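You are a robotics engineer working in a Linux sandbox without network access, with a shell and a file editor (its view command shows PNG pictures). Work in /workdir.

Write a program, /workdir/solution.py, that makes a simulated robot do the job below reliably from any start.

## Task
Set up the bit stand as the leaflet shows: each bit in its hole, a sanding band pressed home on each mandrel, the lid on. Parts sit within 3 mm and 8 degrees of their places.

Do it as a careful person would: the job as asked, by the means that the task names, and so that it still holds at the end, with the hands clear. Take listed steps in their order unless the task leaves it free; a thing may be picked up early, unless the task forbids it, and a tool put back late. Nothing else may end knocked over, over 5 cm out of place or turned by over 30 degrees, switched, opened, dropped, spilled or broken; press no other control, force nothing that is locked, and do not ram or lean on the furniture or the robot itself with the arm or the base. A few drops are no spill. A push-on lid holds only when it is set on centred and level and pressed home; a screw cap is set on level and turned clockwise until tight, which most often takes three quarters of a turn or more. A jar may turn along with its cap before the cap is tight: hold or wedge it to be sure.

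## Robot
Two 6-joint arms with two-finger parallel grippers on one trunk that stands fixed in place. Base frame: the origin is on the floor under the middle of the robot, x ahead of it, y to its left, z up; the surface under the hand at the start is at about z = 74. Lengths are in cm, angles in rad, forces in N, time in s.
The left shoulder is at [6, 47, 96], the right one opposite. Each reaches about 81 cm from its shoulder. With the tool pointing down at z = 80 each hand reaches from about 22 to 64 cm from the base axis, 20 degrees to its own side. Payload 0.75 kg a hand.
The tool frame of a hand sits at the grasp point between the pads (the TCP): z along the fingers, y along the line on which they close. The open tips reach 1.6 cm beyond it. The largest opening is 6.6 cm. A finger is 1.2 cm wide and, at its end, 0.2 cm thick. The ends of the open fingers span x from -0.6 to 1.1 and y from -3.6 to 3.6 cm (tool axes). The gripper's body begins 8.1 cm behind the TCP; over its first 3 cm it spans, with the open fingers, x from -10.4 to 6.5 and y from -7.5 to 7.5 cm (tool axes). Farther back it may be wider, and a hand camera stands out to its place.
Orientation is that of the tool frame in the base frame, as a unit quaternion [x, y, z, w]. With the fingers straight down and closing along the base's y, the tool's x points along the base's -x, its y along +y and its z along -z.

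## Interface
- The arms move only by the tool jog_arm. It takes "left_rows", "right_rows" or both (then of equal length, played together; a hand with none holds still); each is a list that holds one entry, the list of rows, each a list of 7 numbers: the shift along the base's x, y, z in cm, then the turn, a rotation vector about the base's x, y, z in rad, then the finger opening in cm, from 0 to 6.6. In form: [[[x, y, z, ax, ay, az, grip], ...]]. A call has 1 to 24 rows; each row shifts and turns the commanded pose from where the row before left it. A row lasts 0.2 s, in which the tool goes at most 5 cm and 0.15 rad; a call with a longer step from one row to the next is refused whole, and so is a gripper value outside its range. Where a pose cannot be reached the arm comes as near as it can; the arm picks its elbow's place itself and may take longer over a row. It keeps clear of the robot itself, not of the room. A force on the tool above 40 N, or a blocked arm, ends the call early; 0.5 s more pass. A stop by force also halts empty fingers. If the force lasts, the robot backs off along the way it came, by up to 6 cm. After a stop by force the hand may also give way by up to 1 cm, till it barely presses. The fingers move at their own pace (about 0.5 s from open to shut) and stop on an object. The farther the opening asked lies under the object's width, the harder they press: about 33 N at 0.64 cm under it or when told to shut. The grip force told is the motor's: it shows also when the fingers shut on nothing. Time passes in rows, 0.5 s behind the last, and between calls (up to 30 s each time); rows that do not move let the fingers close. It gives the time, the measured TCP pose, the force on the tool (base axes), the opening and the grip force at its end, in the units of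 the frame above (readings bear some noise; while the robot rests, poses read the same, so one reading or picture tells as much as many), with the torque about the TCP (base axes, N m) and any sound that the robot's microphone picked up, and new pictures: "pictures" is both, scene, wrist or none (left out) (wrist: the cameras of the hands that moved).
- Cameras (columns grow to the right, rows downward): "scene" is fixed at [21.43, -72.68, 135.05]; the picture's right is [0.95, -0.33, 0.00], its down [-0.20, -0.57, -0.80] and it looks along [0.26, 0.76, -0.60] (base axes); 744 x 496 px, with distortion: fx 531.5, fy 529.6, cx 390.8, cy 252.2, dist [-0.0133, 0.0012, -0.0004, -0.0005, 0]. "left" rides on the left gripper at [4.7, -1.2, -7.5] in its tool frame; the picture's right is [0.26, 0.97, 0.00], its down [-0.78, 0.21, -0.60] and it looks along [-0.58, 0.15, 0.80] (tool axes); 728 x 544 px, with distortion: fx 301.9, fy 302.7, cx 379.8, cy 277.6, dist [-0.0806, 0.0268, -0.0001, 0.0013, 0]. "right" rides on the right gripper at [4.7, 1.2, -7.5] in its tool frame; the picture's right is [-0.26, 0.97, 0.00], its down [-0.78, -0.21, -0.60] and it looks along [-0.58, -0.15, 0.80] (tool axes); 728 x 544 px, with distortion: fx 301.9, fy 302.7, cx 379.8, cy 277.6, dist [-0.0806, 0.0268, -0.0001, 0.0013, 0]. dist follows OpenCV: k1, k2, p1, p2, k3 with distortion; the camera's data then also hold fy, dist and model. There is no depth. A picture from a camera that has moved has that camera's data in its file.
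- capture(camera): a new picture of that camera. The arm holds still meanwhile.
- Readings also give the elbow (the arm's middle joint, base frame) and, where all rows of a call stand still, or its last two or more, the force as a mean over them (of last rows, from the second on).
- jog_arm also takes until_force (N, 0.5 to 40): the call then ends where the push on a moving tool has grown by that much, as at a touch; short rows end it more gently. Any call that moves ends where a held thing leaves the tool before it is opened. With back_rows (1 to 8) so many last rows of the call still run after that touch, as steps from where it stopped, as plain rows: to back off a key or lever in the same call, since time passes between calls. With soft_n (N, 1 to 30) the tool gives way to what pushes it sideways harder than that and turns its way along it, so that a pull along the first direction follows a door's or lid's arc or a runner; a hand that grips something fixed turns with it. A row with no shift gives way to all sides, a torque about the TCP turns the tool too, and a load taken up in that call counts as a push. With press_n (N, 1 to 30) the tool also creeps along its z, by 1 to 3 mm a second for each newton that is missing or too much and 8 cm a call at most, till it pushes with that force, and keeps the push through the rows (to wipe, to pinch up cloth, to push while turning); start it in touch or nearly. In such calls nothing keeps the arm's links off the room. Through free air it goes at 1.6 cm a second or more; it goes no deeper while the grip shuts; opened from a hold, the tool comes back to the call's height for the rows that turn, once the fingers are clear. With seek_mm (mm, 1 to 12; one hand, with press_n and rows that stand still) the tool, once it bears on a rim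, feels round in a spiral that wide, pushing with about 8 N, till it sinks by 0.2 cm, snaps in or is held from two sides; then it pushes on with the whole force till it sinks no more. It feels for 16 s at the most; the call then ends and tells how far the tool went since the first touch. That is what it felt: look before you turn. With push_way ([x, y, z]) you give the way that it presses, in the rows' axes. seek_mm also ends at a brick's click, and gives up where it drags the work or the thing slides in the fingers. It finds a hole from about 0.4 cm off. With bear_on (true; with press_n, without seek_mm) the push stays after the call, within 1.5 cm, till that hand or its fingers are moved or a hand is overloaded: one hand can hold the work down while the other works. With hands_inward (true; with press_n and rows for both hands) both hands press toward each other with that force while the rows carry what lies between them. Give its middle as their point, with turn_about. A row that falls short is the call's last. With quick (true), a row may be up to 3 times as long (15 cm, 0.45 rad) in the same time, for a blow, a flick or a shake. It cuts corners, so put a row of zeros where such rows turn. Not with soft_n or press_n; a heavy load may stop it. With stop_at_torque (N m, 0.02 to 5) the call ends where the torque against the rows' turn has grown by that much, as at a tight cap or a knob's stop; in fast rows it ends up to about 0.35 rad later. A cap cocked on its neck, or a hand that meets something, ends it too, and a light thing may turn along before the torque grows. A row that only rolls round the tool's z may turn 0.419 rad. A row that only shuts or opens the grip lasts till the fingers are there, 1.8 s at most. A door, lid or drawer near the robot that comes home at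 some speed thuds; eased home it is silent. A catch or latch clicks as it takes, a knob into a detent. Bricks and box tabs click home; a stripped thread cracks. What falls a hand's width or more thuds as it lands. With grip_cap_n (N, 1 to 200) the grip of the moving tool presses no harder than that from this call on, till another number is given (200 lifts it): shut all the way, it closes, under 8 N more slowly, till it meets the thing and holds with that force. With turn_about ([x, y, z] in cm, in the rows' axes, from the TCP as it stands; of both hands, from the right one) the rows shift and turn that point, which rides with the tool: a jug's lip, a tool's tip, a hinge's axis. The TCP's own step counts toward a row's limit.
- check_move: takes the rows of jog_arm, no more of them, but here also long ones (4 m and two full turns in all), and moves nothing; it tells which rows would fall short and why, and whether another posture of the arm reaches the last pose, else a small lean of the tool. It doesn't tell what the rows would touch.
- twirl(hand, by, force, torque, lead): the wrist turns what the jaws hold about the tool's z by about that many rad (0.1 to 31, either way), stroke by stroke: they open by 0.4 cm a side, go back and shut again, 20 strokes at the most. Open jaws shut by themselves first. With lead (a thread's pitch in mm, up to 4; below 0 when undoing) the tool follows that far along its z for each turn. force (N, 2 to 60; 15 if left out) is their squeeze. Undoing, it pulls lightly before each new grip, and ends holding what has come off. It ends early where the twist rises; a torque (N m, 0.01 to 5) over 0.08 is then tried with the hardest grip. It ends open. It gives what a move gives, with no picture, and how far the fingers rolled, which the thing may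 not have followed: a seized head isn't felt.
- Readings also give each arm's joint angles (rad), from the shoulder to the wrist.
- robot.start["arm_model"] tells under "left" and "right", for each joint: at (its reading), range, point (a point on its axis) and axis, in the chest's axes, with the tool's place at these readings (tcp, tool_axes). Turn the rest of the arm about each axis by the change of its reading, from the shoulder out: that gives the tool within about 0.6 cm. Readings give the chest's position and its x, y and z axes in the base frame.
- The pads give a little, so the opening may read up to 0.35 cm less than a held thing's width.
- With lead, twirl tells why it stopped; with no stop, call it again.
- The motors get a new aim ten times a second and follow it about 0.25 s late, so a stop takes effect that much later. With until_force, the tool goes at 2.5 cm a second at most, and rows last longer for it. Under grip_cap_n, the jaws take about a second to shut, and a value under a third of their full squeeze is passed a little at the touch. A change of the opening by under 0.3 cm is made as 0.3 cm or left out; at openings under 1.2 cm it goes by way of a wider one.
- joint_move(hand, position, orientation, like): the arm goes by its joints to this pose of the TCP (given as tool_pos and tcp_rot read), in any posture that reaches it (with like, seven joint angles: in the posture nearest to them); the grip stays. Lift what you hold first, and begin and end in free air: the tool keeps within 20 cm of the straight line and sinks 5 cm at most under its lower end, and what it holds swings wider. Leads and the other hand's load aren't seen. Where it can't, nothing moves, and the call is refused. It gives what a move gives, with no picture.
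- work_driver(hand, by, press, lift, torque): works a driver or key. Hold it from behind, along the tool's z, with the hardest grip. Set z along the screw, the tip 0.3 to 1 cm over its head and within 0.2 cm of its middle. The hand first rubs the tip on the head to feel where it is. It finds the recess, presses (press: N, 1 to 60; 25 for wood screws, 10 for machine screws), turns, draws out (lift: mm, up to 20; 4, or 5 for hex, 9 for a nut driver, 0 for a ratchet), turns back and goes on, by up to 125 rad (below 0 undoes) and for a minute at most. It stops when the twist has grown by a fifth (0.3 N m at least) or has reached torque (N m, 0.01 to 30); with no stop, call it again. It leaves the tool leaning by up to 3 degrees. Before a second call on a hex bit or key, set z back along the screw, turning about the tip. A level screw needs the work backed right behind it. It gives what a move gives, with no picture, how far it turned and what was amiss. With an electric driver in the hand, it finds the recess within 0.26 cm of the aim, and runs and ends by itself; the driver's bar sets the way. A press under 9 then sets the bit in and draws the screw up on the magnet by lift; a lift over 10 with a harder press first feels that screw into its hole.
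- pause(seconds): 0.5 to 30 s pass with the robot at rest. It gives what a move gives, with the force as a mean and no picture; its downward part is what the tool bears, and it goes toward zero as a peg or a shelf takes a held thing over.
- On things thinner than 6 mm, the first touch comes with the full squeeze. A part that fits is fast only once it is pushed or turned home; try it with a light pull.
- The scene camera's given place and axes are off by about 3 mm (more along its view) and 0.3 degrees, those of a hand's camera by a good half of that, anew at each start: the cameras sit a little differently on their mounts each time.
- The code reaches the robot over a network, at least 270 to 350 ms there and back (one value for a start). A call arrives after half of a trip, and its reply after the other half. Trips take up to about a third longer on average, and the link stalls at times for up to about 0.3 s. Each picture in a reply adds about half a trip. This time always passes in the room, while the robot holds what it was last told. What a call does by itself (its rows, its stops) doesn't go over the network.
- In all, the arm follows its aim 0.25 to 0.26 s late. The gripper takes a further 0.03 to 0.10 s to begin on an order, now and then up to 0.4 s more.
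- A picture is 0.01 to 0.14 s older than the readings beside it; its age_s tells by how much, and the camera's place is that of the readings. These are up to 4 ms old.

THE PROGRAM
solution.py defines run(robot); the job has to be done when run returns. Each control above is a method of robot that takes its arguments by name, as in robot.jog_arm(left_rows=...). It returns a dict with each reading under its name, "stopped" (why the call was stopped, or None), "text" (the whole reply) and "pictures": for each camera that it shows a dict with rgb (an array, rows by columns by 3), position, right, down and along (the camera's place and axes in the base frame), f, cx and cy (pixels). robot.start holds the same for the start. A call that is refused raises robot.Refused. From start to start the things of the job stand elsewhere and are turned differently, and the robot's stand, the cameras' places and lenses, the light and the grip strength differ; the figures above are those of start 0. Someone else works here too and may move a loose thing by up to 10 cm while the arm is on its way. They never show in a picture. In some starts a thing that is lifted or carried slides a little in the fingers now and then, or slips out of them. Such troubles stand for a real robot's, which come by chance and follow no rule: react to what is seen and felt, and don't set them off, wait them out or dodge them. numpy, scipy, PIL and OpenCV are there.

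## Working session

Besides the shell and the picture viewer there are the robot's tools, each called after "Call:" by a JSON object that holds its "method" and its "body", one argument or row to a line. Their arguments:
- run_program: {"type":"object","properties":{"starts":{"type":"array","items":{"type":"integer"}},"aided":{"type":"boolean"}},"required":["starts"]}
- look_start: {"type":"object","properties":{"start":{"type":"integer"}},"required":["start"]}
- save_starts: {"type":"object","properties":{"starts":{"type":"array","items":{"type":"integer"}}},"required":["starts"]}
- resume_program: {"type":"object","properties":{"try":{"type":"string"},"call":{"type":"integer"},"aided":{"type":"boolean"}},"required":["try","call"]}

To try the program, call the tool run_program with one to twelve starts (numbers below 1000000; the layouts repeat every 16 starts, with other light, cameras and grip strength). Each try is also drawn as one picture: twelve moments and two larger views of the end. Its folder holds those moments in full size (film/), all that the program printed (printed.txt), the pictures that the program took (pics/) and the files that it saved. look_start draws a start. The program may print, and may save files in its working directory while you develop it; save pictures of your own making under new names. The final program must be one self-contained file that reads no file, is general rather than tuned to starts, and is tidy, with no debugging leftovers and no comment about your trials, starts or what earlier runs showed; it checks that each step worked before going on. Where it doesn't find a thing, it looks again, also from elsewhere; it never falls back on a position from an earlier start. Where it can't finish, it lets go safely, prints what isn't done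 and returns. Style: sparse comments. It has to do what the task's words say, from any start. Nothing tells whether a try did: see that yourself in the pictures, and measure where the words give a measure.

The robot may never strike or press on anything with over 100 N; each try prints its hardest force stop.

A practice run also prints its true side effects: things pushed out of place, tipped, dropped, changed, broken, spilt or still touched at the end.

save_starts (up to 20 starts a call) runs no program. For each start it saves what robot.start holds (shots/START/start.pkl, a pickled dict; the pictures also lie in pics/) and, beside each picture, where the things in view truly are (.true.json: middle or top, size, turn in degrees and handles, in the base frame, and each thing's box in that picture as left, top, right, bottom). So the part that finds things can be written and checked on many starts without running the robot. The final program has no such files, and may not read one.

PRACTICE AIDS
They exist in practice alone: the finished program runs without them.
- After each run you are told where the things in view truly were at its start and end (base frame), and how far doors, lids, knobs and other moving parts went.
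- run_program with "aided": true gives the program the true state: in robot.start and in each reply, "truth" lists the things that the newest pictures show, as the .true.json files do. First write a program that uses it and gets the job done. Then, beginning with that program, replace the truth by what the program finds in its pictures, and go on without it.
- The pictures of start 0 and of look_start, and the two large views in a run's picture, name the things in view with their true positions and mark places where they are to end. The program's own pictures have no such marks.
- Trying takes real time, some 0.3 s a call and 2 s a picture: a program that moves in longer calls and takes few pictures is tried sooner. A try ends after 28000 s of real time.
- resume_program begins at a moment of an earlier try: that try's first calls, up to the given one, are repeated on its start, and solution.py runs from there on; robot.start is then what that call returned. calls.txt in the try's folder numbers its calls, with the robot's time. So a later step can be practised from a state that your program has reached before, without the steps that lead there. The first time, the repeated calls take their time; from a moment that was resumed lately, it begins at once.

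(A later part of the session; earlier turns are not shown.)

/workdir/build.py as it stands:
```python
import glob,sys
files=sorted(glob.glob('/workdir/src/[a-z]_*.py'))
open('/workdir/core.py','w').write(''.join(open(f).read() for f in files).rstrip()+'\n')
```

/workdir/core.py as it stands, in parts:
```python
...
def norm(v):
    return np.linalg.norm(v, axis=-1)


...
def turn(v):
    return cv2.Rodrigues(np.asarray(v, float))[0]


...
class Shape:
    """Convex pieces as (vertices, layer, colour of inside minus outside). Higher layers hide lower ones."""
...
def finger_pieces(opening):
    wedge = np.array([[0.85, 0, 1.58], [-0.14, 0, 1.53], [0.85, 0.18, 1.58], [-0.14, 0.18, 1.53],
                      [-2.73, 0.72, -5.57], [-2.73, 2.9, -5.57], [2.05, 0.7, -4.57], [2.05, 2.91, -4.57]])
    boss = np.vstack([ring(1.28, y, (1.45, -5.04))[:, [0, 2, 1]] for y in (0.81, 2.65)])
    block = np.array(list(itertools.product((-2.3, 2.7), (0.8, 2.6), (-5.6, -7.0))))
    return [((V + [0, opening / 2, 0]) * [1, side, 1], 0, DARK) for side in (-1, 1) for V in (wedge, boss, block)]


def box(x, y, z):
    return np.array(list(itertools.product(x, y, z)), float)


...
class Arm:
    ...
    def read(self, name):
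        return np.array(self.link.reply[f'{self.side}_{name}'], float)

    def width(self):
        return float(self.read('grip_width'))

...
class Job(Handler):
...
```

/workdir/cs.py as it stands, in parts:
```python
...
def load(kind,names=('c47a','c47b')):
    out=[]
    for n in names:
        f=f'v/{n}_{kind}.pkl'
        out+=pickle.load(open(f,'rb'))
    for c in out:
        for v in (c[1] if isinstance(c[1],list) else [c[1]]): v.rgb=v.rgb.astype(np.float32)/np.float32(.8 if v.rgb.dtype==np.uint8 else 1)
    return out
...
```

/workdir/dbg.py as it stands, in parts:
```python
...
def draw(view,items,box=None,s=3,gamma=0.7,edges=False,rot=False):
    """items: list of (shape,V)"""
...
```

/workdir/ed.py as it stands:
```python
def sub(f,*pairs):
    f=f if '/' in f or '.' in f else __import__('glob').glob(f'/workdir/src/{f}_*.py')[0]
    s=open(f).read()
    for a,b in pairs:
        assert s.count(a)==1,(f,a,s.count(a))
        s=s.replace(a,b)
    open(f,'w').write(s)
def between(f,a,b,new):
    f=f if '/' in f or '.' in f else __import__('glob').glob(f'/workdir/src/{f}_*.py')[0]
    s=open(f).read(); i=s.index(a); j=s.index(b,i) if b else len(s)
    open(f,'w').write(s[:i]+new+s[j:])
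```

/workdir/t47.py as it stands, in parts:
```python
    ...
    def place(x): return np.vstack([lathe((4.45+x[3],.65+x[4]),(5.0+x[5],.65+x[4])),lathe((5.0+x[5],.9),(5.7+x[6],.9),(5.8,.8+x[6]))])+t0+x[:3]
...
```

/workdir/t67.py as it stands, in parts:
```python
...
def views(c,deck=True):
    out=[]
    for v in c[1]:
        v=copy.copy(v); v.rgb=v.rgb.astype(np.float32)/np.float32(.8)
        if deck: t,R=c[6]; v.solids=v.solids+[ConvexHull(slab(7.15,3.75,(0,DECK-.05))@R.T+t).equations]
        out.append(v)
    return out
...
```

```bash
cd /workdir && sed -n '/=====/,$p' runs/087_start116/out.txt | head -70; cat > u49.py <<'E'
import pickle,sys,glob,numpy as np,cv2,core
from core import *
np.set_printoptions(precision=2,suppress=True)
_fit=core.fit
def fit(*a,**k):
    r=_fit(*a,**k); out.append((r[0][:3]*10,r[0][3:]*1e3,round(r[1],2))); return r
core.fit=fit
class R: pass
for f in sys.argv[1:]:
    L=pickle.load(open(f,'rb')); r=R(); r.start=L[0][2] if isinstance(L,list) else L; out=[]
    S=Job(r); print(f,*out)
E
python u49.py runs/087_start116/log.pkl shots/{0,1,2,3,4,5,6,109}/start.pkl
```

```text
===== mandrel call 81 t 277 real 129 cpu 8 rss 182
   chose mandrel left direct tilt 0.52 open 2.0 at [49.54 30.38 75.  ] call 81
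   offset mandrel [0.25 0.32 0.31] 0.70 #9
   sink True [-1.29 -0.23 -0.22] push -0.6 calls 10
   offset mandrel [0.37 0.51 0.45] 0.74 #10
   sink True [-1.    0.61 -0.58] push 0.1 calls 6
   offset mandrel [0.14 0.66 1.2 ] 0.67 #11
   centre [1.35 1.13 0.21] [ 1.51 -0.3   0.77] 3
   grip 0 {'grip_cap_n': 12} 0.69 16.0
   grip 2.0 {} 1.98 0.1
   lift 3.0 [ 0.58 -0.83 31.17]
Trying again: the fingers got no good hold of the mandrel.
   lift 4.0 [ 0.98  0.15 37.86]
   offset mandrel [-0.7   1.1  -0.39] 0.85 #12
   refine mandrel 0.41 axis [ 0.26 -0.07  0.96] t [-1.76  2.36  1.05]  #13
   refine mandrel 0.41 axis [0.23 0.14 0.96] t [-2.1   2.24  1.06]  #14
   refine mandrel 0.37 axis [0.06 0.29 0.96] t [-2.19  1.98  1.06]  #15
   refine mandrel 0.74 axis [-0.1   0.12  0.99] t [-1.98  1.75  1.04]  #16
   refine mandrel 0.52 axis [-0.29  0.07  0.96] t [-1.79  1.57  1.06]  #17
   refine mandrel 0.38 axis [-0.22 -0.16  0.96] t [-1.52  1.72  1.06]  #18
   refine mandrel 0.29 axis [-0.1  -0.3   0.95] t [-1.39  1.96  1.07]  #19
   refine mandrel 0.34 axis [ 0.14 -0.26  0.95] t [-1.49  2.25  1.07]  #20
   shown mandrel True left #20
===== mandrel call 125 t 349 real 167 cpu 11 rss 182
   chose mandrel left direct tilt 0.52 open 2.0 at [49.59 30.56 75.12] call 125
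   offset mandrel [-0.38  1.48  0.11] 0.66 #21
   refine mandrel 0.28 axis [ 0.28 -0.13  0.95] t [-1.62  2.42  1.09]  #22
   refine mandrel 0.54 axis [0.19 0.14 0.97] t [-2.06  2.34  0.99]  #23
   refine mandrel 0.66 axis [0.06 0.16 0.99] t [-2.13  2.05  0.97]  #24
   refine mandrel 0.38 axis [-0.14  0.25  0.96] t [-2.05  1.81  1.05]  #25
   refine mandrel 0.43 axis [-0.22 -0.01  0.98] t [-1.61  1.72  1.05]  #26
   refine mandrel 0.41 axis [-0.26 -0.13  0.96] t [-1.55  1.75  1.03]  #27
   refine mandrel 0.36 axis [-0.09 -0.16  0.98] t [-1.65  1.94  1.  ]  #28
   refine mandrel 0.27 axis [ 0.14 -0.14  0.98] t [-1.73  2.17  1.04]  #29
   sink True [-0.81  1.07 -0.62] push 0.3 calls 11
   offset mandrel [-0.32  1.73  0.42] 0.55 #30
   refine mandrel 0.32 axis [0.25 0.01 0.97] t [-1.98  2.32  1.03]  #31
   refine mandrel 0.66 axis [0.11 0.13 0.98] t [-2.01  2.16  0.92]  #32
   refine mandrel 0.68 axis [0.09 0.13 0.99] t [-2.    2.13  0.94]  #33
   refine mandrel 0.45 axis [-0.15  0.26  0.95] t [-2.21  1.65  1.06]  #34
   refine mandrel 0.40 axis [-0.24  0.06  0.97] t [-1.82  1.69  1.01]  #35
   refine mandrel 0.27 axis [-0.18 -0.16  0.97] t [-1.55  1.84  1.03]  #36
   refine mandrel 0.32 axis [-0.09 -0.25  0.96] t [-1.5   1.94  1.04]  #37
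   refine mandrel 0.34 axis [ 0.16 -0.24  0.96] t [-1.6   2.28  1.05]  #38
   sink True [ 0.04 -2.27 -0.04] push -1.0 calls 7
   offset mandrel [0.15 2.05 0.7 ] 0.69 #39
   refine mandrel 0.27 axis [ 0.25 -0.05  0.97] t [-1.84  2.37  1.04]  #40
   refine mandrel 0.59 axis [0.19 0.25 0.95] t [-2.26  2.11  0.99]  #41
   refine mandrel 0.51 axis [0.14 0.24 0.96] t [-2.16  2.15  1.02]  #42
   refine mandrel 0.32 axis [-0.15  0.26  0.95] t [-2.15  1.66  1.07]  #43
   refine mandrel 0.42 axis [-0.24  0.05  0.97] t [-1.77  1.69  1.03]  #44
   refine mandrel 0.31 axis [-0.26 -0.08  0.96] t [-1.63  1.64  1.06]  #45
   refine mandrel 0.34 axis [-0.07 -0.3   0.95] t [-1.37  2.02  1.06]  #46
   refine mandrel 0.39 axis [ 0.18 -0.26  0.95] t [-1.51  2.35  1.08]  #47
   centre [ 0.61 -1.92  1.71] [-0.7  -0.7   2.78] 3
   lift 2.1 [-0.5  0.  21.5]
   sink True [-1.3   1.04 -1.34] push 0.3 calls 9
   offset mandrel [ 0.23  2.25 -0.78] 0.49 #48
   refine mandrel 0.30 axis [ 0.28 -0.08  0.96] t [-1.83  2.4   1.08]  #49
   refine mandrel 0.61 axis [0.23 0.15 0.96] t [-2.01  2.32  0.98]  #50
   refine mandrel 0.47 axis [0.11 0.24 0.97] t [-2.14  2.12  1.01]  #51
   refine mandrel 0.29 axis [-0.15  0.24  0.96] t [-2.08  1.74  1.04]  #52
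   refine mandrel 0.42 axis [-0.24  0.06  0.97] t [-1.77  1.69  1.03]  #53
   refine mandrel 0.28 axis [-0.27 -0.12  0.96] t [-1.57  1.61  1.06]  #54
   refine mandrel 0.38 axis [-0.17 -0.26  0.95] t [-1.4   1.84  1.05]  #55
   refine mandrel 0.33 axis [ 0.18 -0.19  0.97] t [-1.63  2.27  1.05]  #56
   centre [ 3.64  0.86 -2.72] [ 4.35  0.24 -2.33] 2
   lift 2.1 [ 1.74 -1.64 21.59]
   sink True [ 1.58 -0.16 -0.21] push -0.9 calls 8
   offset mandrel [-0.22  1.84  0.79] 0.59 #57
runs/087_start116/log.pkl (array([-0.18,  0.41,  1.6 ]), array([ 1.36,  2.05, 16.45]), np.float64(0.87)) (array([ 0.19,  1.39, -0.08]), array([0.73, 1.79, 0.62]), np.float64(1.0))
shots/0/start.pkl (array([-0.55,  0.05, -0.61]), array([-0.21,  0.9 , -2.09]), np.float64(0.98)) (array([ 1.45,  1.29, -0.91]), array([1.4 , 1.65, 3.7 ]), np.float64(1.0))
shots/1/start.pkl (array([ 0.61,  1.79, -3.02]), array([-3.25,  1.21, -0.95]), np.float64(0.97)) (array([-0.67,  0.84,  1.11]), array([-1.62,  1.58,  0.42]), np.float64(0.99))
shots/2/start.pkl (array([-4.03,  0.43,  1.61]), array([-0.32,  0.11, -4.54]), np.float64(0.99)) (array([-1.63, -0.17, -0.79]), array([ 3.12,  0.89, -2.64]), np.float64(1.0))
shots/3/start.pkl (array([-0.19, -1.51, -2.77]), array([-2.02, -1.24, -0.43]), np.float64(0.99)) (array([-0.72,  0.88,  0.33]), array([ 0.8 ,  0.61, -0.97]), np.float64(0.99))
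shots/4/start.pkl (array([ 2.6 ,  0.1 , -1.81]), array([ 0.17,  0.4 , -2.75]), np.float64(1.0)) (array([ 1.59, -0.01,  0.8 ]), array([-0.43,  2.7 , -1.6 ]), np.float64(1.0))
shots/5/start.pkl (array([ 1.08, -0.32, -5.  ]), array([ 2.28,  0.15, -2.72]), np.float64(0.98)) (array([-0.2 ,  1.5 , -1.65]), array([ 4.83, -0.27, -1.17]), np.float64(1.0))
shots/6/start.pkl (array([ 1.28, -0.87,  0.73]), array([-2.57,  0.02, -2.65]), np.float64(1.0)) (array([ 0.15,  0.3 , -1.41]), array([0.7 , 0.92, 0.21]), np.float64(1.0))
shots/109/start.pkl (array([ 0.21, -0.57, -2.41]), array([-2.92, -2.45, -0.2 ]), np.float64(1.0)) (array([-0.76,  1.94, -0.  ]), array([ 0.37,  2.29, -0.4 ]), np.float64(1.0))
```

```bash
cd /workdir && cat src/c_view.py; cat > u50.py <<'E'
import pickle,sys,glob,json,numpy as np,cv2,core,dbg
from core import *
from PIL import Image
np.set_printoptions(precision=1,suppress=True)
def load(d,side):
    j=json.load(open(f'{d}/pics/000_{side}.json')); j={k:(np.array(v) if isinstance(v,list) else v) for k,v in j.items()}; j['rgb']=np.array(Image.open(f'{d}/pics/000_{side}.png').convert('RGB')); return j
if __name__=='__main__':
    print(load('runs/086_start116','left').keys(), len(glob.glob('runs/*/pics/000_left.png')))
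    print(open('runs/086_start116/pics/000_left.json').read())
E
python u50.py; cat dbg.py | head -30
```

```text
# ---------------------------------------------------------------- pictures

class View:
    def __init__(self, pic, R, o, gain=1.0):
        self.rgb = cv2.GaussianBlur(pic['rgb'].astype(np.float32) * np.float32(gain), (0, 0), 0.6)
        self.f = np.array([pic['f'], pic.get('fy', pic['f'])])
        self.c = np.array([pic['cx'], pic['cy']])
        self.dist = np.array(pic.get('dist', np.zeros(5)), float)
        self.R, self.o = R, o
        self.hidden, self.solids = np.zeros(self.rgb.shape[:2], np.uint8), []

    def tints(self):
        logs = np.log(self.rgb + 10)
        return logs[..., ::2] - logs[..., 1:2]

    def pix(self, X):
        C = (X - self.o) @ self.R
        n = C[..., :2] / np.maximum(C[..., 2:], 0.5)
        x, y = n[..., 0], n[..., 1]
        k1, k2, p1, p2, k3 = self.dist
        r = np.minimum(x * x + y * y, 3.0)
        return np.stack([x * k + 2 * p1 * x * y + p2 * (r + 2 * x * x), y * k + p1 * (r + 2 * y * y) + 2 * p2 * x * y], -1) * self.f + self.c

    def rays(self, uv):
        n = (np.asarray(uv, float).reshape(-1, 1, 2) - self.c) / self.f
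        n = cv2.undistortPointsIter(n, np.eye(3), self.dist, None, None, (3, 20, 1e-9)).reshape(-1, 2)
        return unit(np.c_[n, np.ones(len(n))]) @ self.R.T

    def on_plane(self, uv, z):
        d = self.rays(uv)
        return self.o + d * ((z - self.o[2]) / np.minimum(d[:, 2], -1e-3))[:, None]

    def sample(self, uv, image=None):
        image = self.rgb if image is None else image
        m = np.ascontiguousarray(uv.reshape(-1, 2).T, np.float32)
        pad = -m.shape[1] % 256
        m = np.pad(m, ((0, 0), (0, pad))).reshape(2, -1, 256)
        out = cv2.remap(image, m[0], m[1], cv2.INTER_LINEAR, borderMode=cv2.BORDER_REPLICATE)
        return out.reshape(-1, *image.shape[2:])[:uv.size // 2].reshape(*uv.shape[:-1], *image.shape[2:])

    def sees(self, uv):
        h, w = self.hidden.shape
        u, v = np.clip(np.rint(uv), -1, 9999).astype(int).T
        inside = (u > 2) & (u < w - 3) & (v > 2) & (v < h - 3)
        return inside & (self.hidden[v.clip(0, h - 1), u.clip(0, w - 1)] == 0)

    def cover(self, shape, V, grow=2, mask=None):
        mask = np.zeros_like(self.hidden) if mask is None else mask
        uv, ahead = np.clip(self.pix(V), -3000, 3000), (V - self.o) @ self.R[:, 2] > 1
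        for a, b in zip(shape.first, shape.first[1:]):
            if ahead[a:b].any():
                hull = cv2.convexHull(np.rint(uv[a:b]).astype(np.int32))
                cv2.fillConvexPoly(mask, hull, 1)
                if grow:
                    cv2.polylines(mask, [hull], True, 1, 2 * grow)
        return mask

    def masked(self, things):
        view = copy.copy(self)
        view.hidden = self.hidden.copy()
        for thing in things:
            self.cover(*thing.model(self.o), mask=view.hidden)
        return view

    def outline(self, shape, V, step=3.0):
        """Visible outline samples: two vertex indices, the share between them, pixel, outward normal, colour weights."""
        rays = unit(V - self.o)
        axis = unit(rays.mean(0))
        for _ in range(20):
            if (rays @ axis).min() < 0.1:
                axis = unit(axis + 0.15 * rays[(rays @ axis).argmin()])
        frame = swing(UP, axis)
        flat = lambda X: (X - self.o) @ frame[:, :2] * 300 / np.maximum((X - self.o) @ frame[:, 2:], 0.01)
        uv, hulls = flat(V), []
        for (_, layer, w), a, b in zip(shape.pieces, shape.first, shape.first[1:]):
            i = a + cv2.convexHull(uv[a:b].astype(np.float32), returnPoints=False).ravel()
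            j = np.roll(i, -1)
            keep = norm(uv[j] - uv[i]) > 1e-3
            if keep.sum() > 2:
                hulls.append((i[keep], j[keep], unit(uv[j] - uv[i])[keep, ::-1] * [1, -1], layer, w))
        out = []
        for k, (i, j, outward, layer, w) in enumerate(hulls):
            ends = np.r_[0, np.cumsum(350 * norm(rays[j] - rays[i]))]
            count = max(6, int(ends[-1] / step))
            s = (np.arange(count) + 0.5) * ends[-1] / count
            e = np.searchsorted(ends, s) - 1
            t = ((s - ends[e]) / np.diff(ends)[e])[:, None]
            X = V[i[e]] * (1 - t) + V[j[e]] * t
            p = self.pix(X)
            n = unit(self.pix(X + 0.01 * unit(V[j[e]] - V[i[e]])) - p + 1e-12)[:, ::-1] * [1, -1]
            ok = self.sees(p) & (unit(X - self.o) @ self.R[:, 2] > 0.45)
            for planes in self.solids:
                ok &= ~crosses(self.o, X, planes)
            beside = flat(X) + outward[e]
            for m, (i2, _, outward2, layer2, _) in enumerate(hulls):
                if m != k and layer2 >= layer:
                    ok &= (beside @ outward2.T - (uv[i2] * outward2).sum(1)).max(1) > 0
            out.append((i[e][ok], j[e][ok], t[ok], p[ok], n[ok], np.tile(w, (ok.sum(), 1))))
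        if not out:
            return [np.zeros(0, int)] * 2 + [np.zeros((0, k)) for k in (1, 2, 2, 4)]
        return [np.concatenate(c) for c in zip(*out)]

    def contrast(self, p, n, w):
        """Step in colour across an edge, and that step as a share of the brightness there."""
        a, b = self.sample(p - 0.8 * n), self.sample(p + 0.8 * n)
        d = a - b
        g = (d * w[..., :3]).sum(-1) + norm(d) * w[..., 3]
        return g, g / ((a + b).mean(-1) / 2 + 40)

    def edges(self, p, n, w, reach):
        s = np.arange(-reach - 0.5, reach + 0.6, 0.5)
        g, rel = self.contrast(p[:, None] + s[:, None] * n[:, None], n[:, None], w[:, None])
        peak = (g[:, 1:-1] >= g[:, :-2]) & (g[:, 1:-1] > g[:, 2:])
        merit = peak * np.sqrt(np.clip(rel[:, 1:-1], 0, 0.5)) * np.exp(-0.5 * (s[1:-1] / reach) ** 2)
        k = merit.argmax(1) + 1
        r = np.arange(len(p))
        a, b, c = g[r, k - 1], g[r, k], g[r, k + 1]
        shift = s[k] + 0.25 * np.clip((a - c) / np.minimum(a - 2 * b + c, -1e-6), -1, 1)
        return shift, (merit.max(1) > 0) * np.clip((rel[r, k] - 0.03) / 0.1, 0, 1)

    def match(self, shape, V, reach, step=1.5):
        """Best shift of a shape's outline in the picture, with its score from 0 to 1."""
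        _, _, _, p, n, w = self.outline(shape, V, 4.0)
        if len(p) < 6:
            return np.zeros(2), 0.0
        k = slice(None, None, len(p) // 150 + 1)
        s = np.arange(-int(reach / step), int(reach / step) + 1) * step
        grid = np.stack(np.meshgrid(s, s), -1).reshape(-1, 2)
        score = np.clip(self.contrast(p[k] + grid[:, None], n[k], w[k])[1] / 0.2, 0, 1).mean(1)
        best = (score * (1 - 0.15 * (grid ** 2).sum(1) / max(reach, 1) ** 2)).argmax()
        return grid[best], score[best]


def fit(views, shape, place, sigma, x=None, reaches=(4, 3, 2, 1.5), step=3.0):
    """Fits parameters x (prior 0 +- sigma) so that the vertices place(x) lie on edges in the views."""
    sigma = np.asarray(sigma, float)
    x = np.zeros(len(sigma)) if x is None else np.array(x, float)
    for reach in reaches:
        V = place(x)
        steps = [place(x + d) for d in np.diag(sigma * 1e-3)]
        J, shift, weight, total = [], [], [], 0
        for view in views:
            i, j, t, p, n, w = view.outline(shape, V, step)
            if len(i):
                J.append(np.array([((view.pix(W[i] * (1 - t) + W[j] * t) - p) * n).sum(1) * 1e3 for W in steps]).T)
                s, c = view.edges(p, n, w, reach)
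                sharp = np.minimum(shape.sharp[i], shape.sharp[j]) if reach < 6 else np.ones(len(i))
                shift.append(s)
                weight.append(c * sharp)
                total += sharp.sum()
        if not J:
            return x, 0.0, np.diag(sigma ** 2), 0
        J, shift, weight = np.vstack(J), np.concatenate(shift), np.concatenate(weight)
        d = np.zeros(len(x))
        for scale in np.maximum(reach / np.array([1, 2, 3, 4, 4]), 1.0):
            w = weight / (1 + ((shift - J @ d) / scale) ** 2) ** 2
            H = (J.T * w) @ J + np.eye(len(x))
            d = np.linalg.solve(H, J.T @ (w * shift) - x / sigma)
        x = x + d * sigma
    hit = weight * (np.abs(shift - J @ d) < 0.8)
    return x, hit.sum() / total, np.linalg.inv(H) * np.outer(sigma, sigma), hit.sum()


dict_keys(['position', 'right', 'down', 'along', 'f', 'cx', 'cy', 'fy', 'dist', 'model', 'age_s', 'rgb']) 160
{"position": [32.66, 17.37, 106.31], "right": [-0.2536, 0.9673, 0.0135], "down": [0.7835, 0.1972, 0.5892], "along": [0.5672, 0.16, -0.8078], "f": 301.9, "cx": 379.8, "cy": 277.6, "fy": 302.7, "dist": [-0.0806, 0.0268, -0.0001, 0.0013, 0], "model": "radial", "age_s": 0.072}
import cv2, numpy as np
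def draw(view,items,box=None,s=3,gamma=0.7,edges=False,rot=False):
    """items: list of (shape,V)"""
    h,w=view.hidden.shape
    P=[view.outline(sh,V,3.0) for sh,V in items]
    if box is None: box=(0,0,w,h)
    elif np.isscalar(box):
        c=np.mean([view.pix(V).mean(0) for sh,V in items],0); c=np.rint(np.clip(c,-999,1999)); box=[int(v) for v in (c[0]-box,c[1]-box,c[0]+box,c[1]+box)]
    x0,y0,x1,y1=box
    M=np.array([[s,0,-x0*s+(s-1)/2],[0,s,-y0*s+(s-1)/2]],float)
    im=cv2.warpAffine((255*np.clip(view.rgb/255,0,1)**gamma).astype(np.uint8)[:,:,::-1],M,(int((x1-x0)*s),int((y1-y0)*s)),flags=cv2.INTER_CUBIC)
    for i,j,t,p,n,wv in P:
        if not len(p): continue
        sh,c=view.edges(p,n,wv,2)
        for q,a,b,nn in zip(p,sh,c,n):
            cv2.circle(im,tuple(np.rint((M@[*q,1])*8).astype(int).tolist()),7,(0,255,0) if b>0.3 and abs(a)<0.8 else (0,0,255),-1,cv2.LINE_AA,3)
    return im[::-1,::-1].copy() if rot else im
```

Call:
{"method": "save_starts", "body": {
  "starts": [89,90,96,97,98,99,102,103,104,105,106,107,108,110,111,112,113,114,115,116]
}}

```text
shots/89: start.pkl, pics/000_scene.true.json, pics/000_right.true.json, pics/000_left.true.json
shots/90: start.pkl, pics/000_scene.true.json, pics/000_right.true.json, pics/000_left.true.json
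shots/96: start.pkl, pics/000_scene.true.json, pics/000_right.true.json, pics/000_left.true.json
shots/97: start.pkl, pics/000_scene.true.json, pics/000_right.true.json, pics/000_left.true.json
shots/98: start.pkl, pics/000_scene.true.json, pics/000_right.true.json, pics/000_left.true.json
shots/99: start.pkl, pics/000_scene.true.json, pics/000_right.true.json, pics/000_left.true.json
shots/102: start.pkl, pics/000_scene.true.json, pics/000_right.true.json, pics/000_left.true.json
shots/103: start.pkl, pics/000_scene.true.json, pics/000_right.true.json, pics/000_left.true.json
shots/104: start.pkl, pics/000_scene.true.json, pics/000_right.true.json, pics/000_left.true.json
shots/105: start.pkl, pics/000_scene.true.json, pics/000_right.true.json, pics/000_left.true.json
shots/106: start.pkl, pics/000_scene.true.json, pics/000_right.true.json, pics/000_left.true.json
shots/107: start.pkl, pics/000_scene.true.json, pics/000_right.true.json, pics/000_left.true.json
shots/108: start.pkl, pics/000_scene.true.json, pics/000_right.true.json, pics/000_left.true.json
shots/110: start.pkl, pics/000_scene.true.json, pics/000_right.true.json, pics/000_left.true.json
shots/111: start.pkl, pics/000_scene.true.json, pics/000_right.true.json, pics/000_left.true.json
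shots/112: start.pkl, pics/000_scene.true.json, pics/000_right.true.json, pics/000_left.true.json
shots/113: start.pkl, pics/000_scene.true.json, pics/000_right.true.json, pics/000_left.true.json
shots/114: start.pkl, pics/000_scene.true.json, pics/000_right.true.json, pics/000_left.true.json
shots/115: start.pkl, pics/000_scene.true.json, pics/000_right.true.json, pics/000_left.true.json
shots/116: start.pkl, pics/000_scene.true.json, pics/000_right.true.json, pics/000_left.true.json
```

Call:
{"method": "save_starts", "body": {
  "starts": [2000,2001,2002,2003,2004,2005,2006,2007,2008,2009,2010,2011,2012,2013,2014,2015,2016,2017,2018,2019]
}}

```text
shots/2000: start.pkl, pics/000_scene.true.json, pics/000_right.true.json, pics/000_left.true.json
shots/2001: start.pkl, pics/000_scene.true.json, pics/000_right.true.json, pics/000_left.true.json
shots/2002: start.pkl, pics/000_scene.true.json, pics/000_right.true.json, pics/000_left.true.json
shots/2003: start.pkl, pics/000_scene.true.json, pics/000_right.true.json, pics/000_left.true.json
shots/2004: start.pkl, pics/000_scene.true.json, pics/000_right.true.json, pics/000_left.true.json
shots/2005: start.pkl, pics/000_scene.true.json, pics/000_right.true.json, pics/000_left.true.json
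shots/2006: start.pkl, pics/000_scene.true.json, pics/000_right.true.json, pics/000_left.true.json
shots/2007: start.pkl, pics/000_scene.true.json, pics/000_right.true.json, pics/000_left.true.json
shots/2008: start.pkl, pics/000_scene.true.json, pics/000_right.true.json, pics/000_left.true.json
shots/2009: start.pkl, pics/000_scene.true.json, pics/000_right.true.json, pics/000_left.true.json
shots/2010: start.pkl, pics/000_scene.true.json, pics/000_right.true.json, pics/000_left.true.json
shots/2011: start.pkl, pics/000_scene.true.json, pics/000_right.true.json, pics/000_left.true.json
shots/2012: start.pkl, pics/000_scene.true.json, pics/000_right.true.json, pics/000_left.true.json
shots/2013: start.pkl, pics/000_scene.true.json, pics/000_right.true.json, pics/000_left.true.json
shots/2014: start.pkl, pics/000_scene.true.json, pics/000_right.true.json, pics/000_left.true.json
shots/2015: start.pkl, pics/000_scene.true.json, pics/000_right.true.json, pics/000_left.true.json
shots/2016: start.pkl, pics/000_scene.true.json, pics/000_right.true.json, pics/000_left.true.json
shots/2017: start.pkl, pics/000_scene.true.json, pics/000_right.true.json, pics/000_left.true.json
shots/2018: start.pkl, pics/000_scene.true.json, pics/000_right.true.json, pics/000_left.true.json
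shots/2019: start.pkl, pics/000_scene.true.json, pics/000_right.true.json, pics/000_left.true.json
```

```bash
cd /workdir; cat > u51.py <<'E'
import pickle,sys,glob,os
out={}
for f in glob.glob('shots/*/start.pkl'): out[int(f.split('/')[1])]=pickle.load(open(f,'rb'))
for f in sorted(glob.glob('runs/0[45]*/log.pkl')):
    s=int(f.split('start')[-1].split('/')[0])
    if s not in out:
        try:
            st=pickle.load(open(f,'rb'))[0][2]
            if st['time_s']<0.5: out[s]=st
        except Exception as e: pass
pickle.dump(out,open('starts.pkl','wb')); print(len(out),sorted(out))
E
python u51.py; cat > u49.py <<'E'
import pickle,sys,glob,numpy as np,cv2,core,dbg
from core import *
np.set_printoptions(precision=1,suppress=True)
_fit=core.fit
def fit(views,shape,place,*a,**k):
    r=_fit(views,shape,place,*a,**k); out.append((r[0][:3]*10,r[0][3:]*1e3,round(float(r[1]),2),views[0],shape,place(r[0]))); return r
core.fit=fit
class R: pass
tiles=[]
for s,st in sorted(pickle.load(open('starts.pkl','rb')).items()):
    r=R(); r.start=st; out=[]
    S=Job(r)
    for side,o in zip('LR',out):
        if o[2]<0.95 or np.abs(o[1]).max()>7 or s in (108,109,90,103):
            print(s,side,*o[:3])
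            if o[2]<0.95: im=dbg.draw(o[3],[o[4:]],(120,180,640,460),1.5,gamma=0.5); cv2.putText(im,f'{s}{side} {o[2]}',(5,20),0,0.6,(0,0,255),2); tiles.append(im)
tiles=tiles[:8]
if len(tiles)%2: tiles.append(tiles[0]*0)
cv2.imwrite('v/a.png',np.vstack([np.hstack(tiles[k:k+2]) for k in range(0,len(tiles),2)]))
E
python u49.py
```

```text
96 [0, 1, 2, 3, 4, 5, 6, 7, 8, 9, 10, 11, 12, 13, 14, 15, 16, 17, 18, 34, 35, 37, 38, 39, 47, 48, 49, 50, 51, 52, 53, 54, 55, 56, 57, 58, 59, 72, 73, 74, 75, 76, 77, 78, 79, 80, 81, 82, 83, 89, 90, 96, 97, 98, 99, 100, 101, 102, 103, 104, 105, 106, 107, 108, 109, 110, 111, 112, 113, 114, 115, 116, 2000, 2001, 2002, 2003, 2004, 2005, 2006, 2007, 2008, 2009, 2010, 2011, 2012, 2013, 2014, 2015, 2016, 2017, 2018, 2019, 5000, 5001, 77777, 123456]
7 L [ 1.7  0.8 -0.9] [-5.2  1.2  0.2] 0.92
16 L [-0.7 -0.5 -1.2] [-2.7  2.   0.5] 0.92
17 L [ 2.4 -2.  -5.7] [-2.  -2.6 -0.1] 0.92
39 L [-1.6  3.6 -0.6] [-1.  -1.8 -4.8] 0.91
48 L [ 0.5  0.2 -1.9] [-4.7 -0.7  1.7] 0.91
80 L [-0.1 -0.6 -1.2] [-2.6 -2.6  0.6] 0.89
90 L [ 1.2  2.3 -2.9] [-5.3  2.9  2.6] 0.98
90 R [-1.  -0.4  3.1] [-0.2  1.7  3.3] 1.0
96 L [ 0.4  0.1 -0.6] [-2.2  0.2 -2.7] 0.93
103 L [-0.9  1.2 -1.1] [-5.5  1.4  1.3] 0.99
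103 R [-0.5 -1.4 -0.1] [ 1.   1.4 -0.9] 1.0
108 L [-1.6  0.3 -4.9] [-1.4  1.5 -0.5] 0.95
108 R [-0.  -1.4 -0.3] [ 1.6 -1.   0.7] 1.0
109 L [ 0.2 -0.6 -2.4] [-2.9 -2.5 -0.2] 1.0
109 R [-0.8  1.9 -0. ] [ 0.4  2.3 -0.4] 1.0
116 L [-0.2  0.4  1.6] [ 1.4  2.1 16.4] 0.87
2001 R [ 1.8 -2.3  2.1] [ -2.8   1.7 -15.8] 0.89
2008 L [ 1.2  0.7 -3.4] [-2.5  0.5 -1.6] 0.94
2009 L [-0.2  1.  -1.7] [-0.4  2.1 -7.9] 0.98
77777 L [-2.4  0.3  1.9] [-3.7 -0.6 -1.7] 0.93
```

View /workdir/v/a.png

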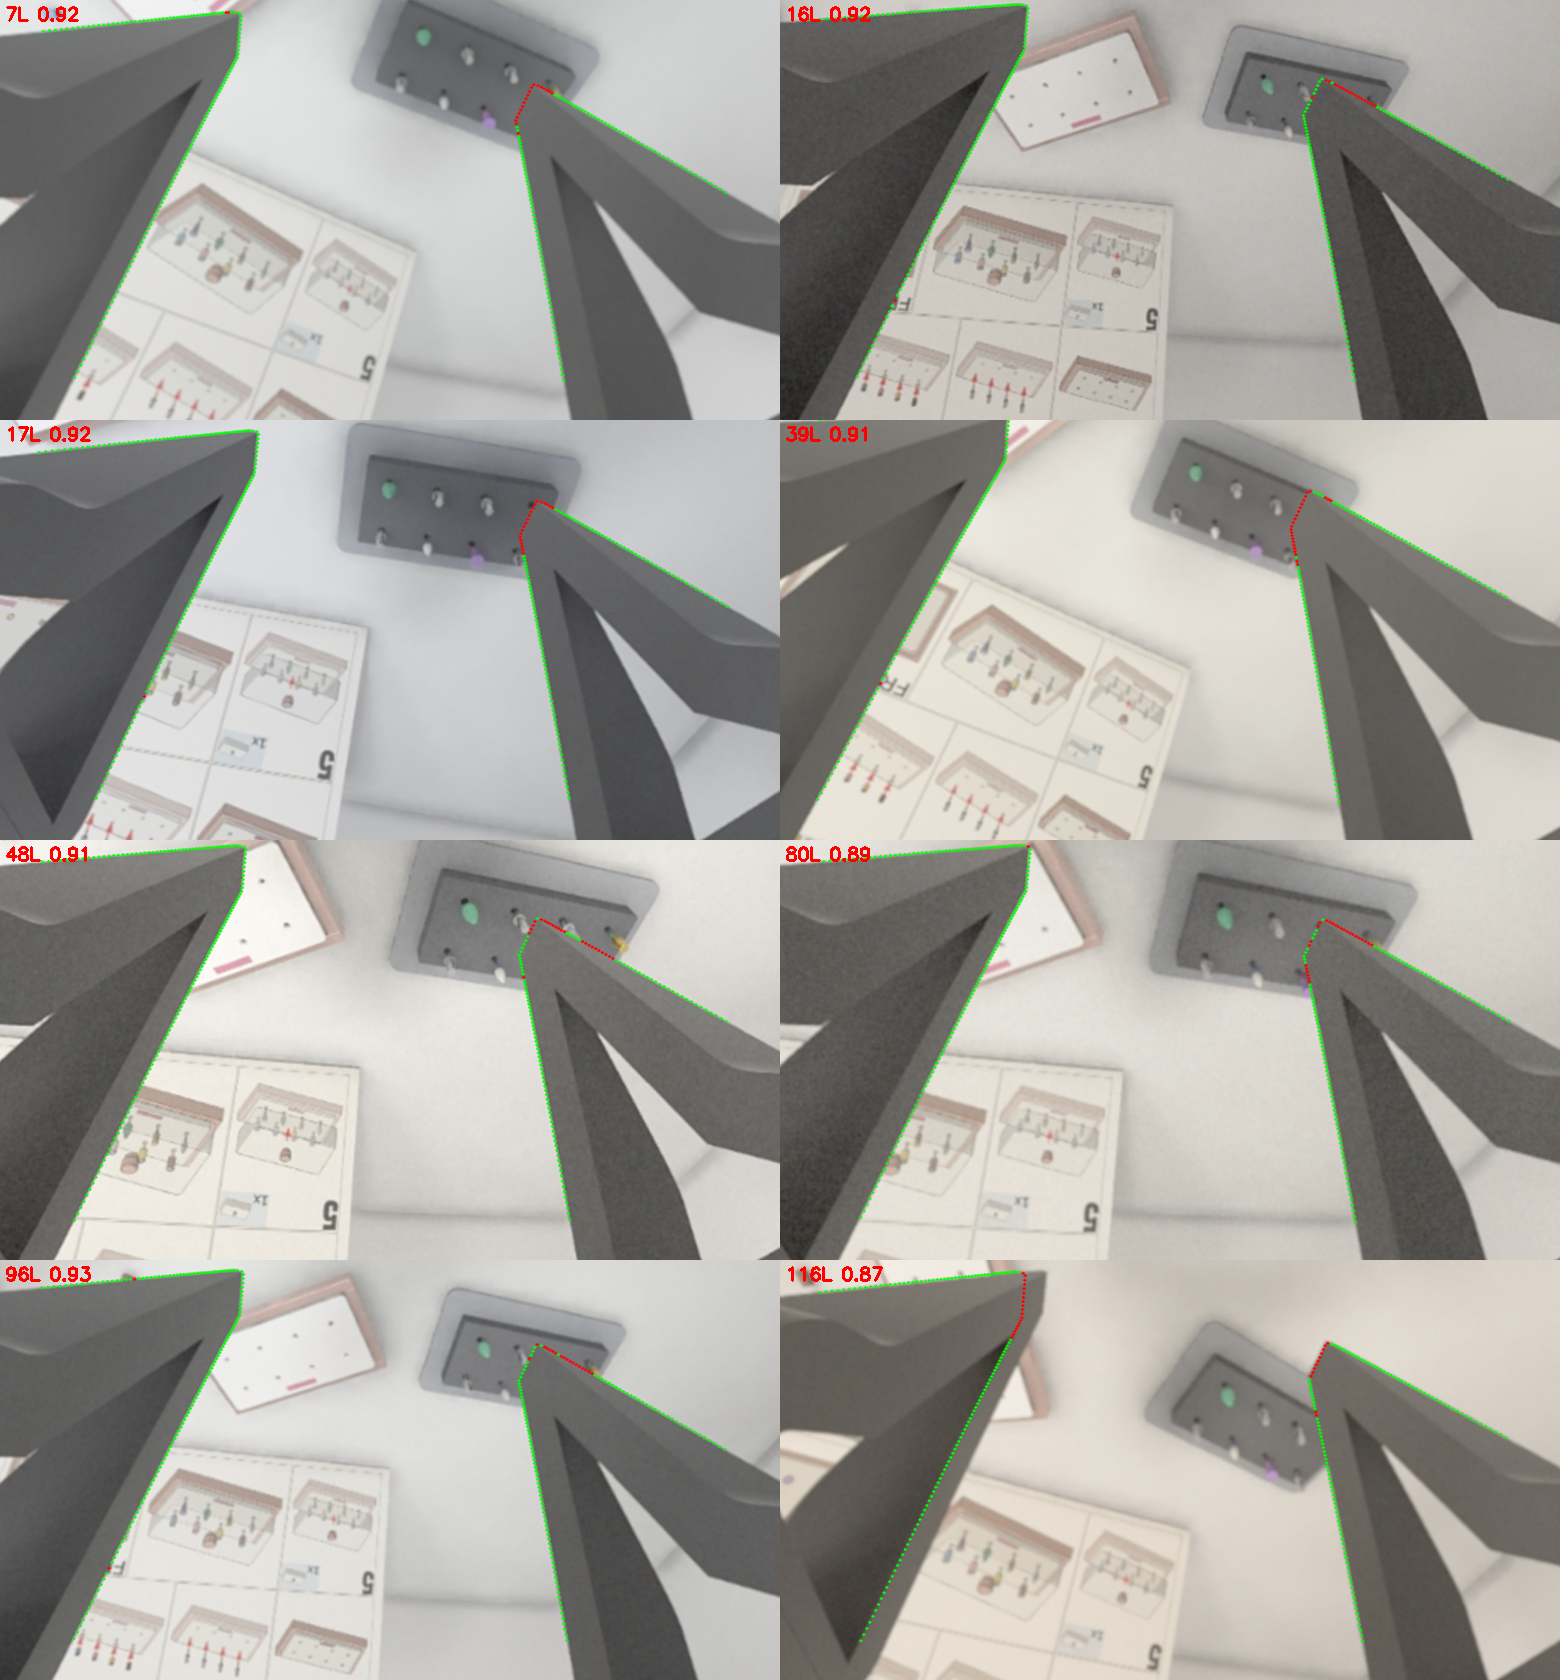

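```bash
cd /workdir && python - <<'E'
from ed import sub
sub('d',("""        x, score, _, _ = fit([view], wedges, lambda x: (wedges.V - view.o - x[:3]) @ turn(x[3:]) + view.o,
                             [0.2] * 3 + [0.003] * 3, reaches=(20, 14, 9, 5, 3, 2, 2))
        if score > 0.8:
""","""        sigma = np.array([0.2] * 3 + [0.003] * 3)
        fits = [fit([view], wedges, lambda x: (wedges.V - view.o - x[:3]) @ turn(x[3:]) + view.o, sigma, guess, (20, 14, 9, 5, 3, 2, 2))
                for guess in np.vstack([np.zeros(6), 0.3 * np.eye(6)[:3], -0.3 * np.eye(6)[:3]])]
        x, score, _, _ = max(fits, key=lambda f: f[1] - 0.004 * norm(f[0] / sigma) ** 2)
        if score > 0.8:
"""))
E
python build.py; cat > u52.py <<'E'
import pickle,sys,numpy as np,cv2,core,dbg,importlib.util,time
from core import *
sp=importlib.util.spec_from_file_location('old','cores/core086.py'); old=importlib.util.module_from_spec(sp); sp.loader.exec_module(old)
np.set_printoptions(precision=1,suppress=True,linewidth=200)
_fit=core.fit
def fit(views,shape,place,*a,**k):
    r=_fit(views,shape,place,*a,**k); out.append((r[0],round(float(r[1]),2))); return r
core.fit=fit
class R: pass
tiles=[]; mx=0; few=[]
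for s,st in sorted(pickle.load(open('starts.pkl','rb')).items()):
    r=R(); r.start=st; out=[]; t=time.time()
    S=Job(r); t=time.time()-t; O=old.Job(r)
    for k,(a,b) in enumerate(zip(S.arms,O.arms)):
        d=norm(a.cam_p-b.cam_p)*10; o=out[7*k:7*k+7]
        good=sum(norm(x[:3]+ (st['pictures'][a.side]['position']-a.read('tool_pos'))@Rotation.from_quat(a.read('tcp_rot')).as_matrix()-a.cam_p)<0.05 for x,_ in o); few.append(good)
        if d>0.3 or good<4:
            print(s,a.side,'%.1f'%d,good,[(c,int(np.abs(x[3:]).max()*1e3)) for x,c in o])
            if d>0.3:
                w=Shape(finger_pieces(a.width())[::3]); tiles.append(dbg.draw(a.lens,[(w,w.V)],(120,180,640,460),1.5,gamma=0.5))
print(np.bincount(few),t)
tiles=tiles[:6]
if len(tiles)%2: tiles.append(tiles[0]*0)
cv2.imwrite('v/a.png',np.vstack([np.hstack(tiles[k:k+2]) for k in range(0,len(tiles),2)]))
E
python u52.py
```

```text
116 left 8.3 2 [(0.87, 16), (0.98, 2), (0.87, 16), (0.87, 16), (0.87, 16), (0.98, 2), (0.87, 16)]
2001 right 8.9 2 [(0.89, 15), (0.99, 2), (0.99, 2), (0.89, 15), (0.89, 15), (0.89, 15), (0.89, 15)]
[  0   0   2   0   0   5  79 106] 0.30057811737060547
```

View /workdir/v/a.png

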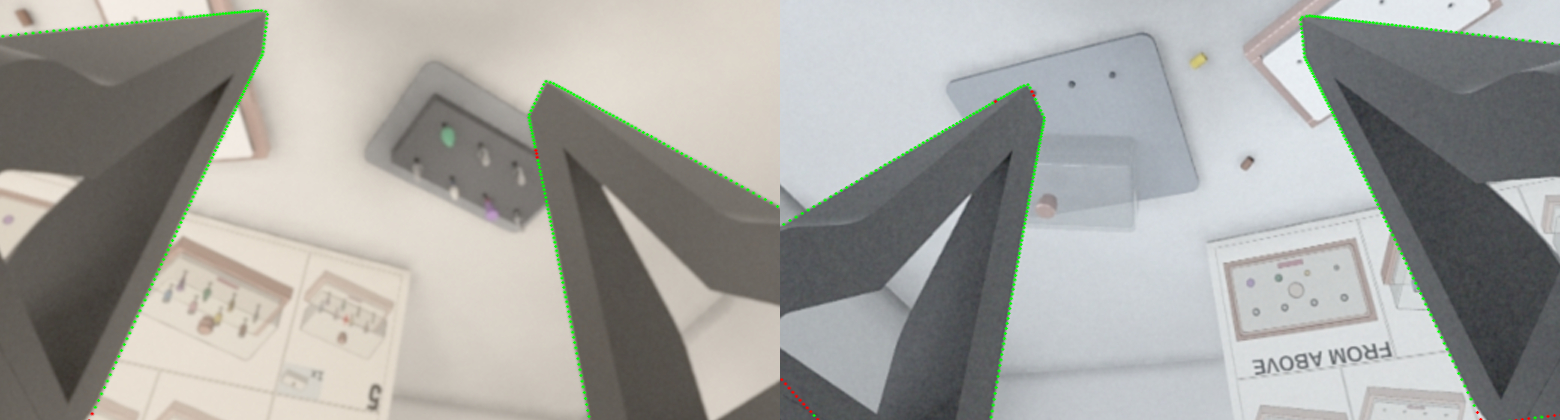

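```bash
cd /workdir && python - <<'E'
from ed import sub
sub('d',("""                for guess in np.vstack([np.zeros(6), 0.3 * np.eye(6)[:3], -0.3 * np.eye(6)[:3]])]
""","""                for guess in np.pad(box(*[(0, -0.35, 0.35)] * 3), ((0, 0), (0, 3)))]
"""),('''from the outline of the fingers."""''','''from the outline of the fingers. An inner edge can catch a single fit."""'''))
E
python build.py; sed -i 's/7\*k:7\*k+7/27*k:27*k+27/; s/good<4/good<10/; s/,\[(c,int.*for x,c in o\])/,max(c for x,c in o))/' u52.py; python u52.py; cp core.py solution.py; cp core.py cores/core088.py; diff cores/core086.py solution.py
```

```text
116 left 8.3 12 0.98
2001 right 8.9 9 0.99
[ 0  0  0  0  0  0  0  0  0  1  0  0  3  4  5 10  4 13 25 20 30 30 17 14 10  4  1  1] 1.0083816051483154
617c617
<         """Finds the camera's seat on its mount from the outline of the fingers."""
---
>         """Finds the camera's seat on its mount from the outline of the fingers. An inner edge can catch a single fit."""
622,623c622,625
<         x, score, _, _ = fit([view], wedges, lambda x: (wedges.V - view.o - x[:3]) @ turn(x[3:]) + view.o,
<                              [0.2] * 3 + [0.003] * 3, reaches=(20, 14, 9, 5, 3, 2, 2))
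---
>         sigma = np.array([0.2] * 3 + [0.003] * 3)
>         fits = [fit([view], wedges, lambda x: (wedges.V - view.o - x[:3]) @ turn(x[3:]) + view.o, sigma, guess, (20, 14, 9, 5, 3, 2, 2))
>                 for guess in np.pad(box(*[(0, -0.35, 0.35)] * 3), ((0, 0), (0, 3)))]
>         x, score, _, _ = max(fits, key=lambda f: f[1] - 0.004 * norm(f[0] / sigma) ** 2)
```

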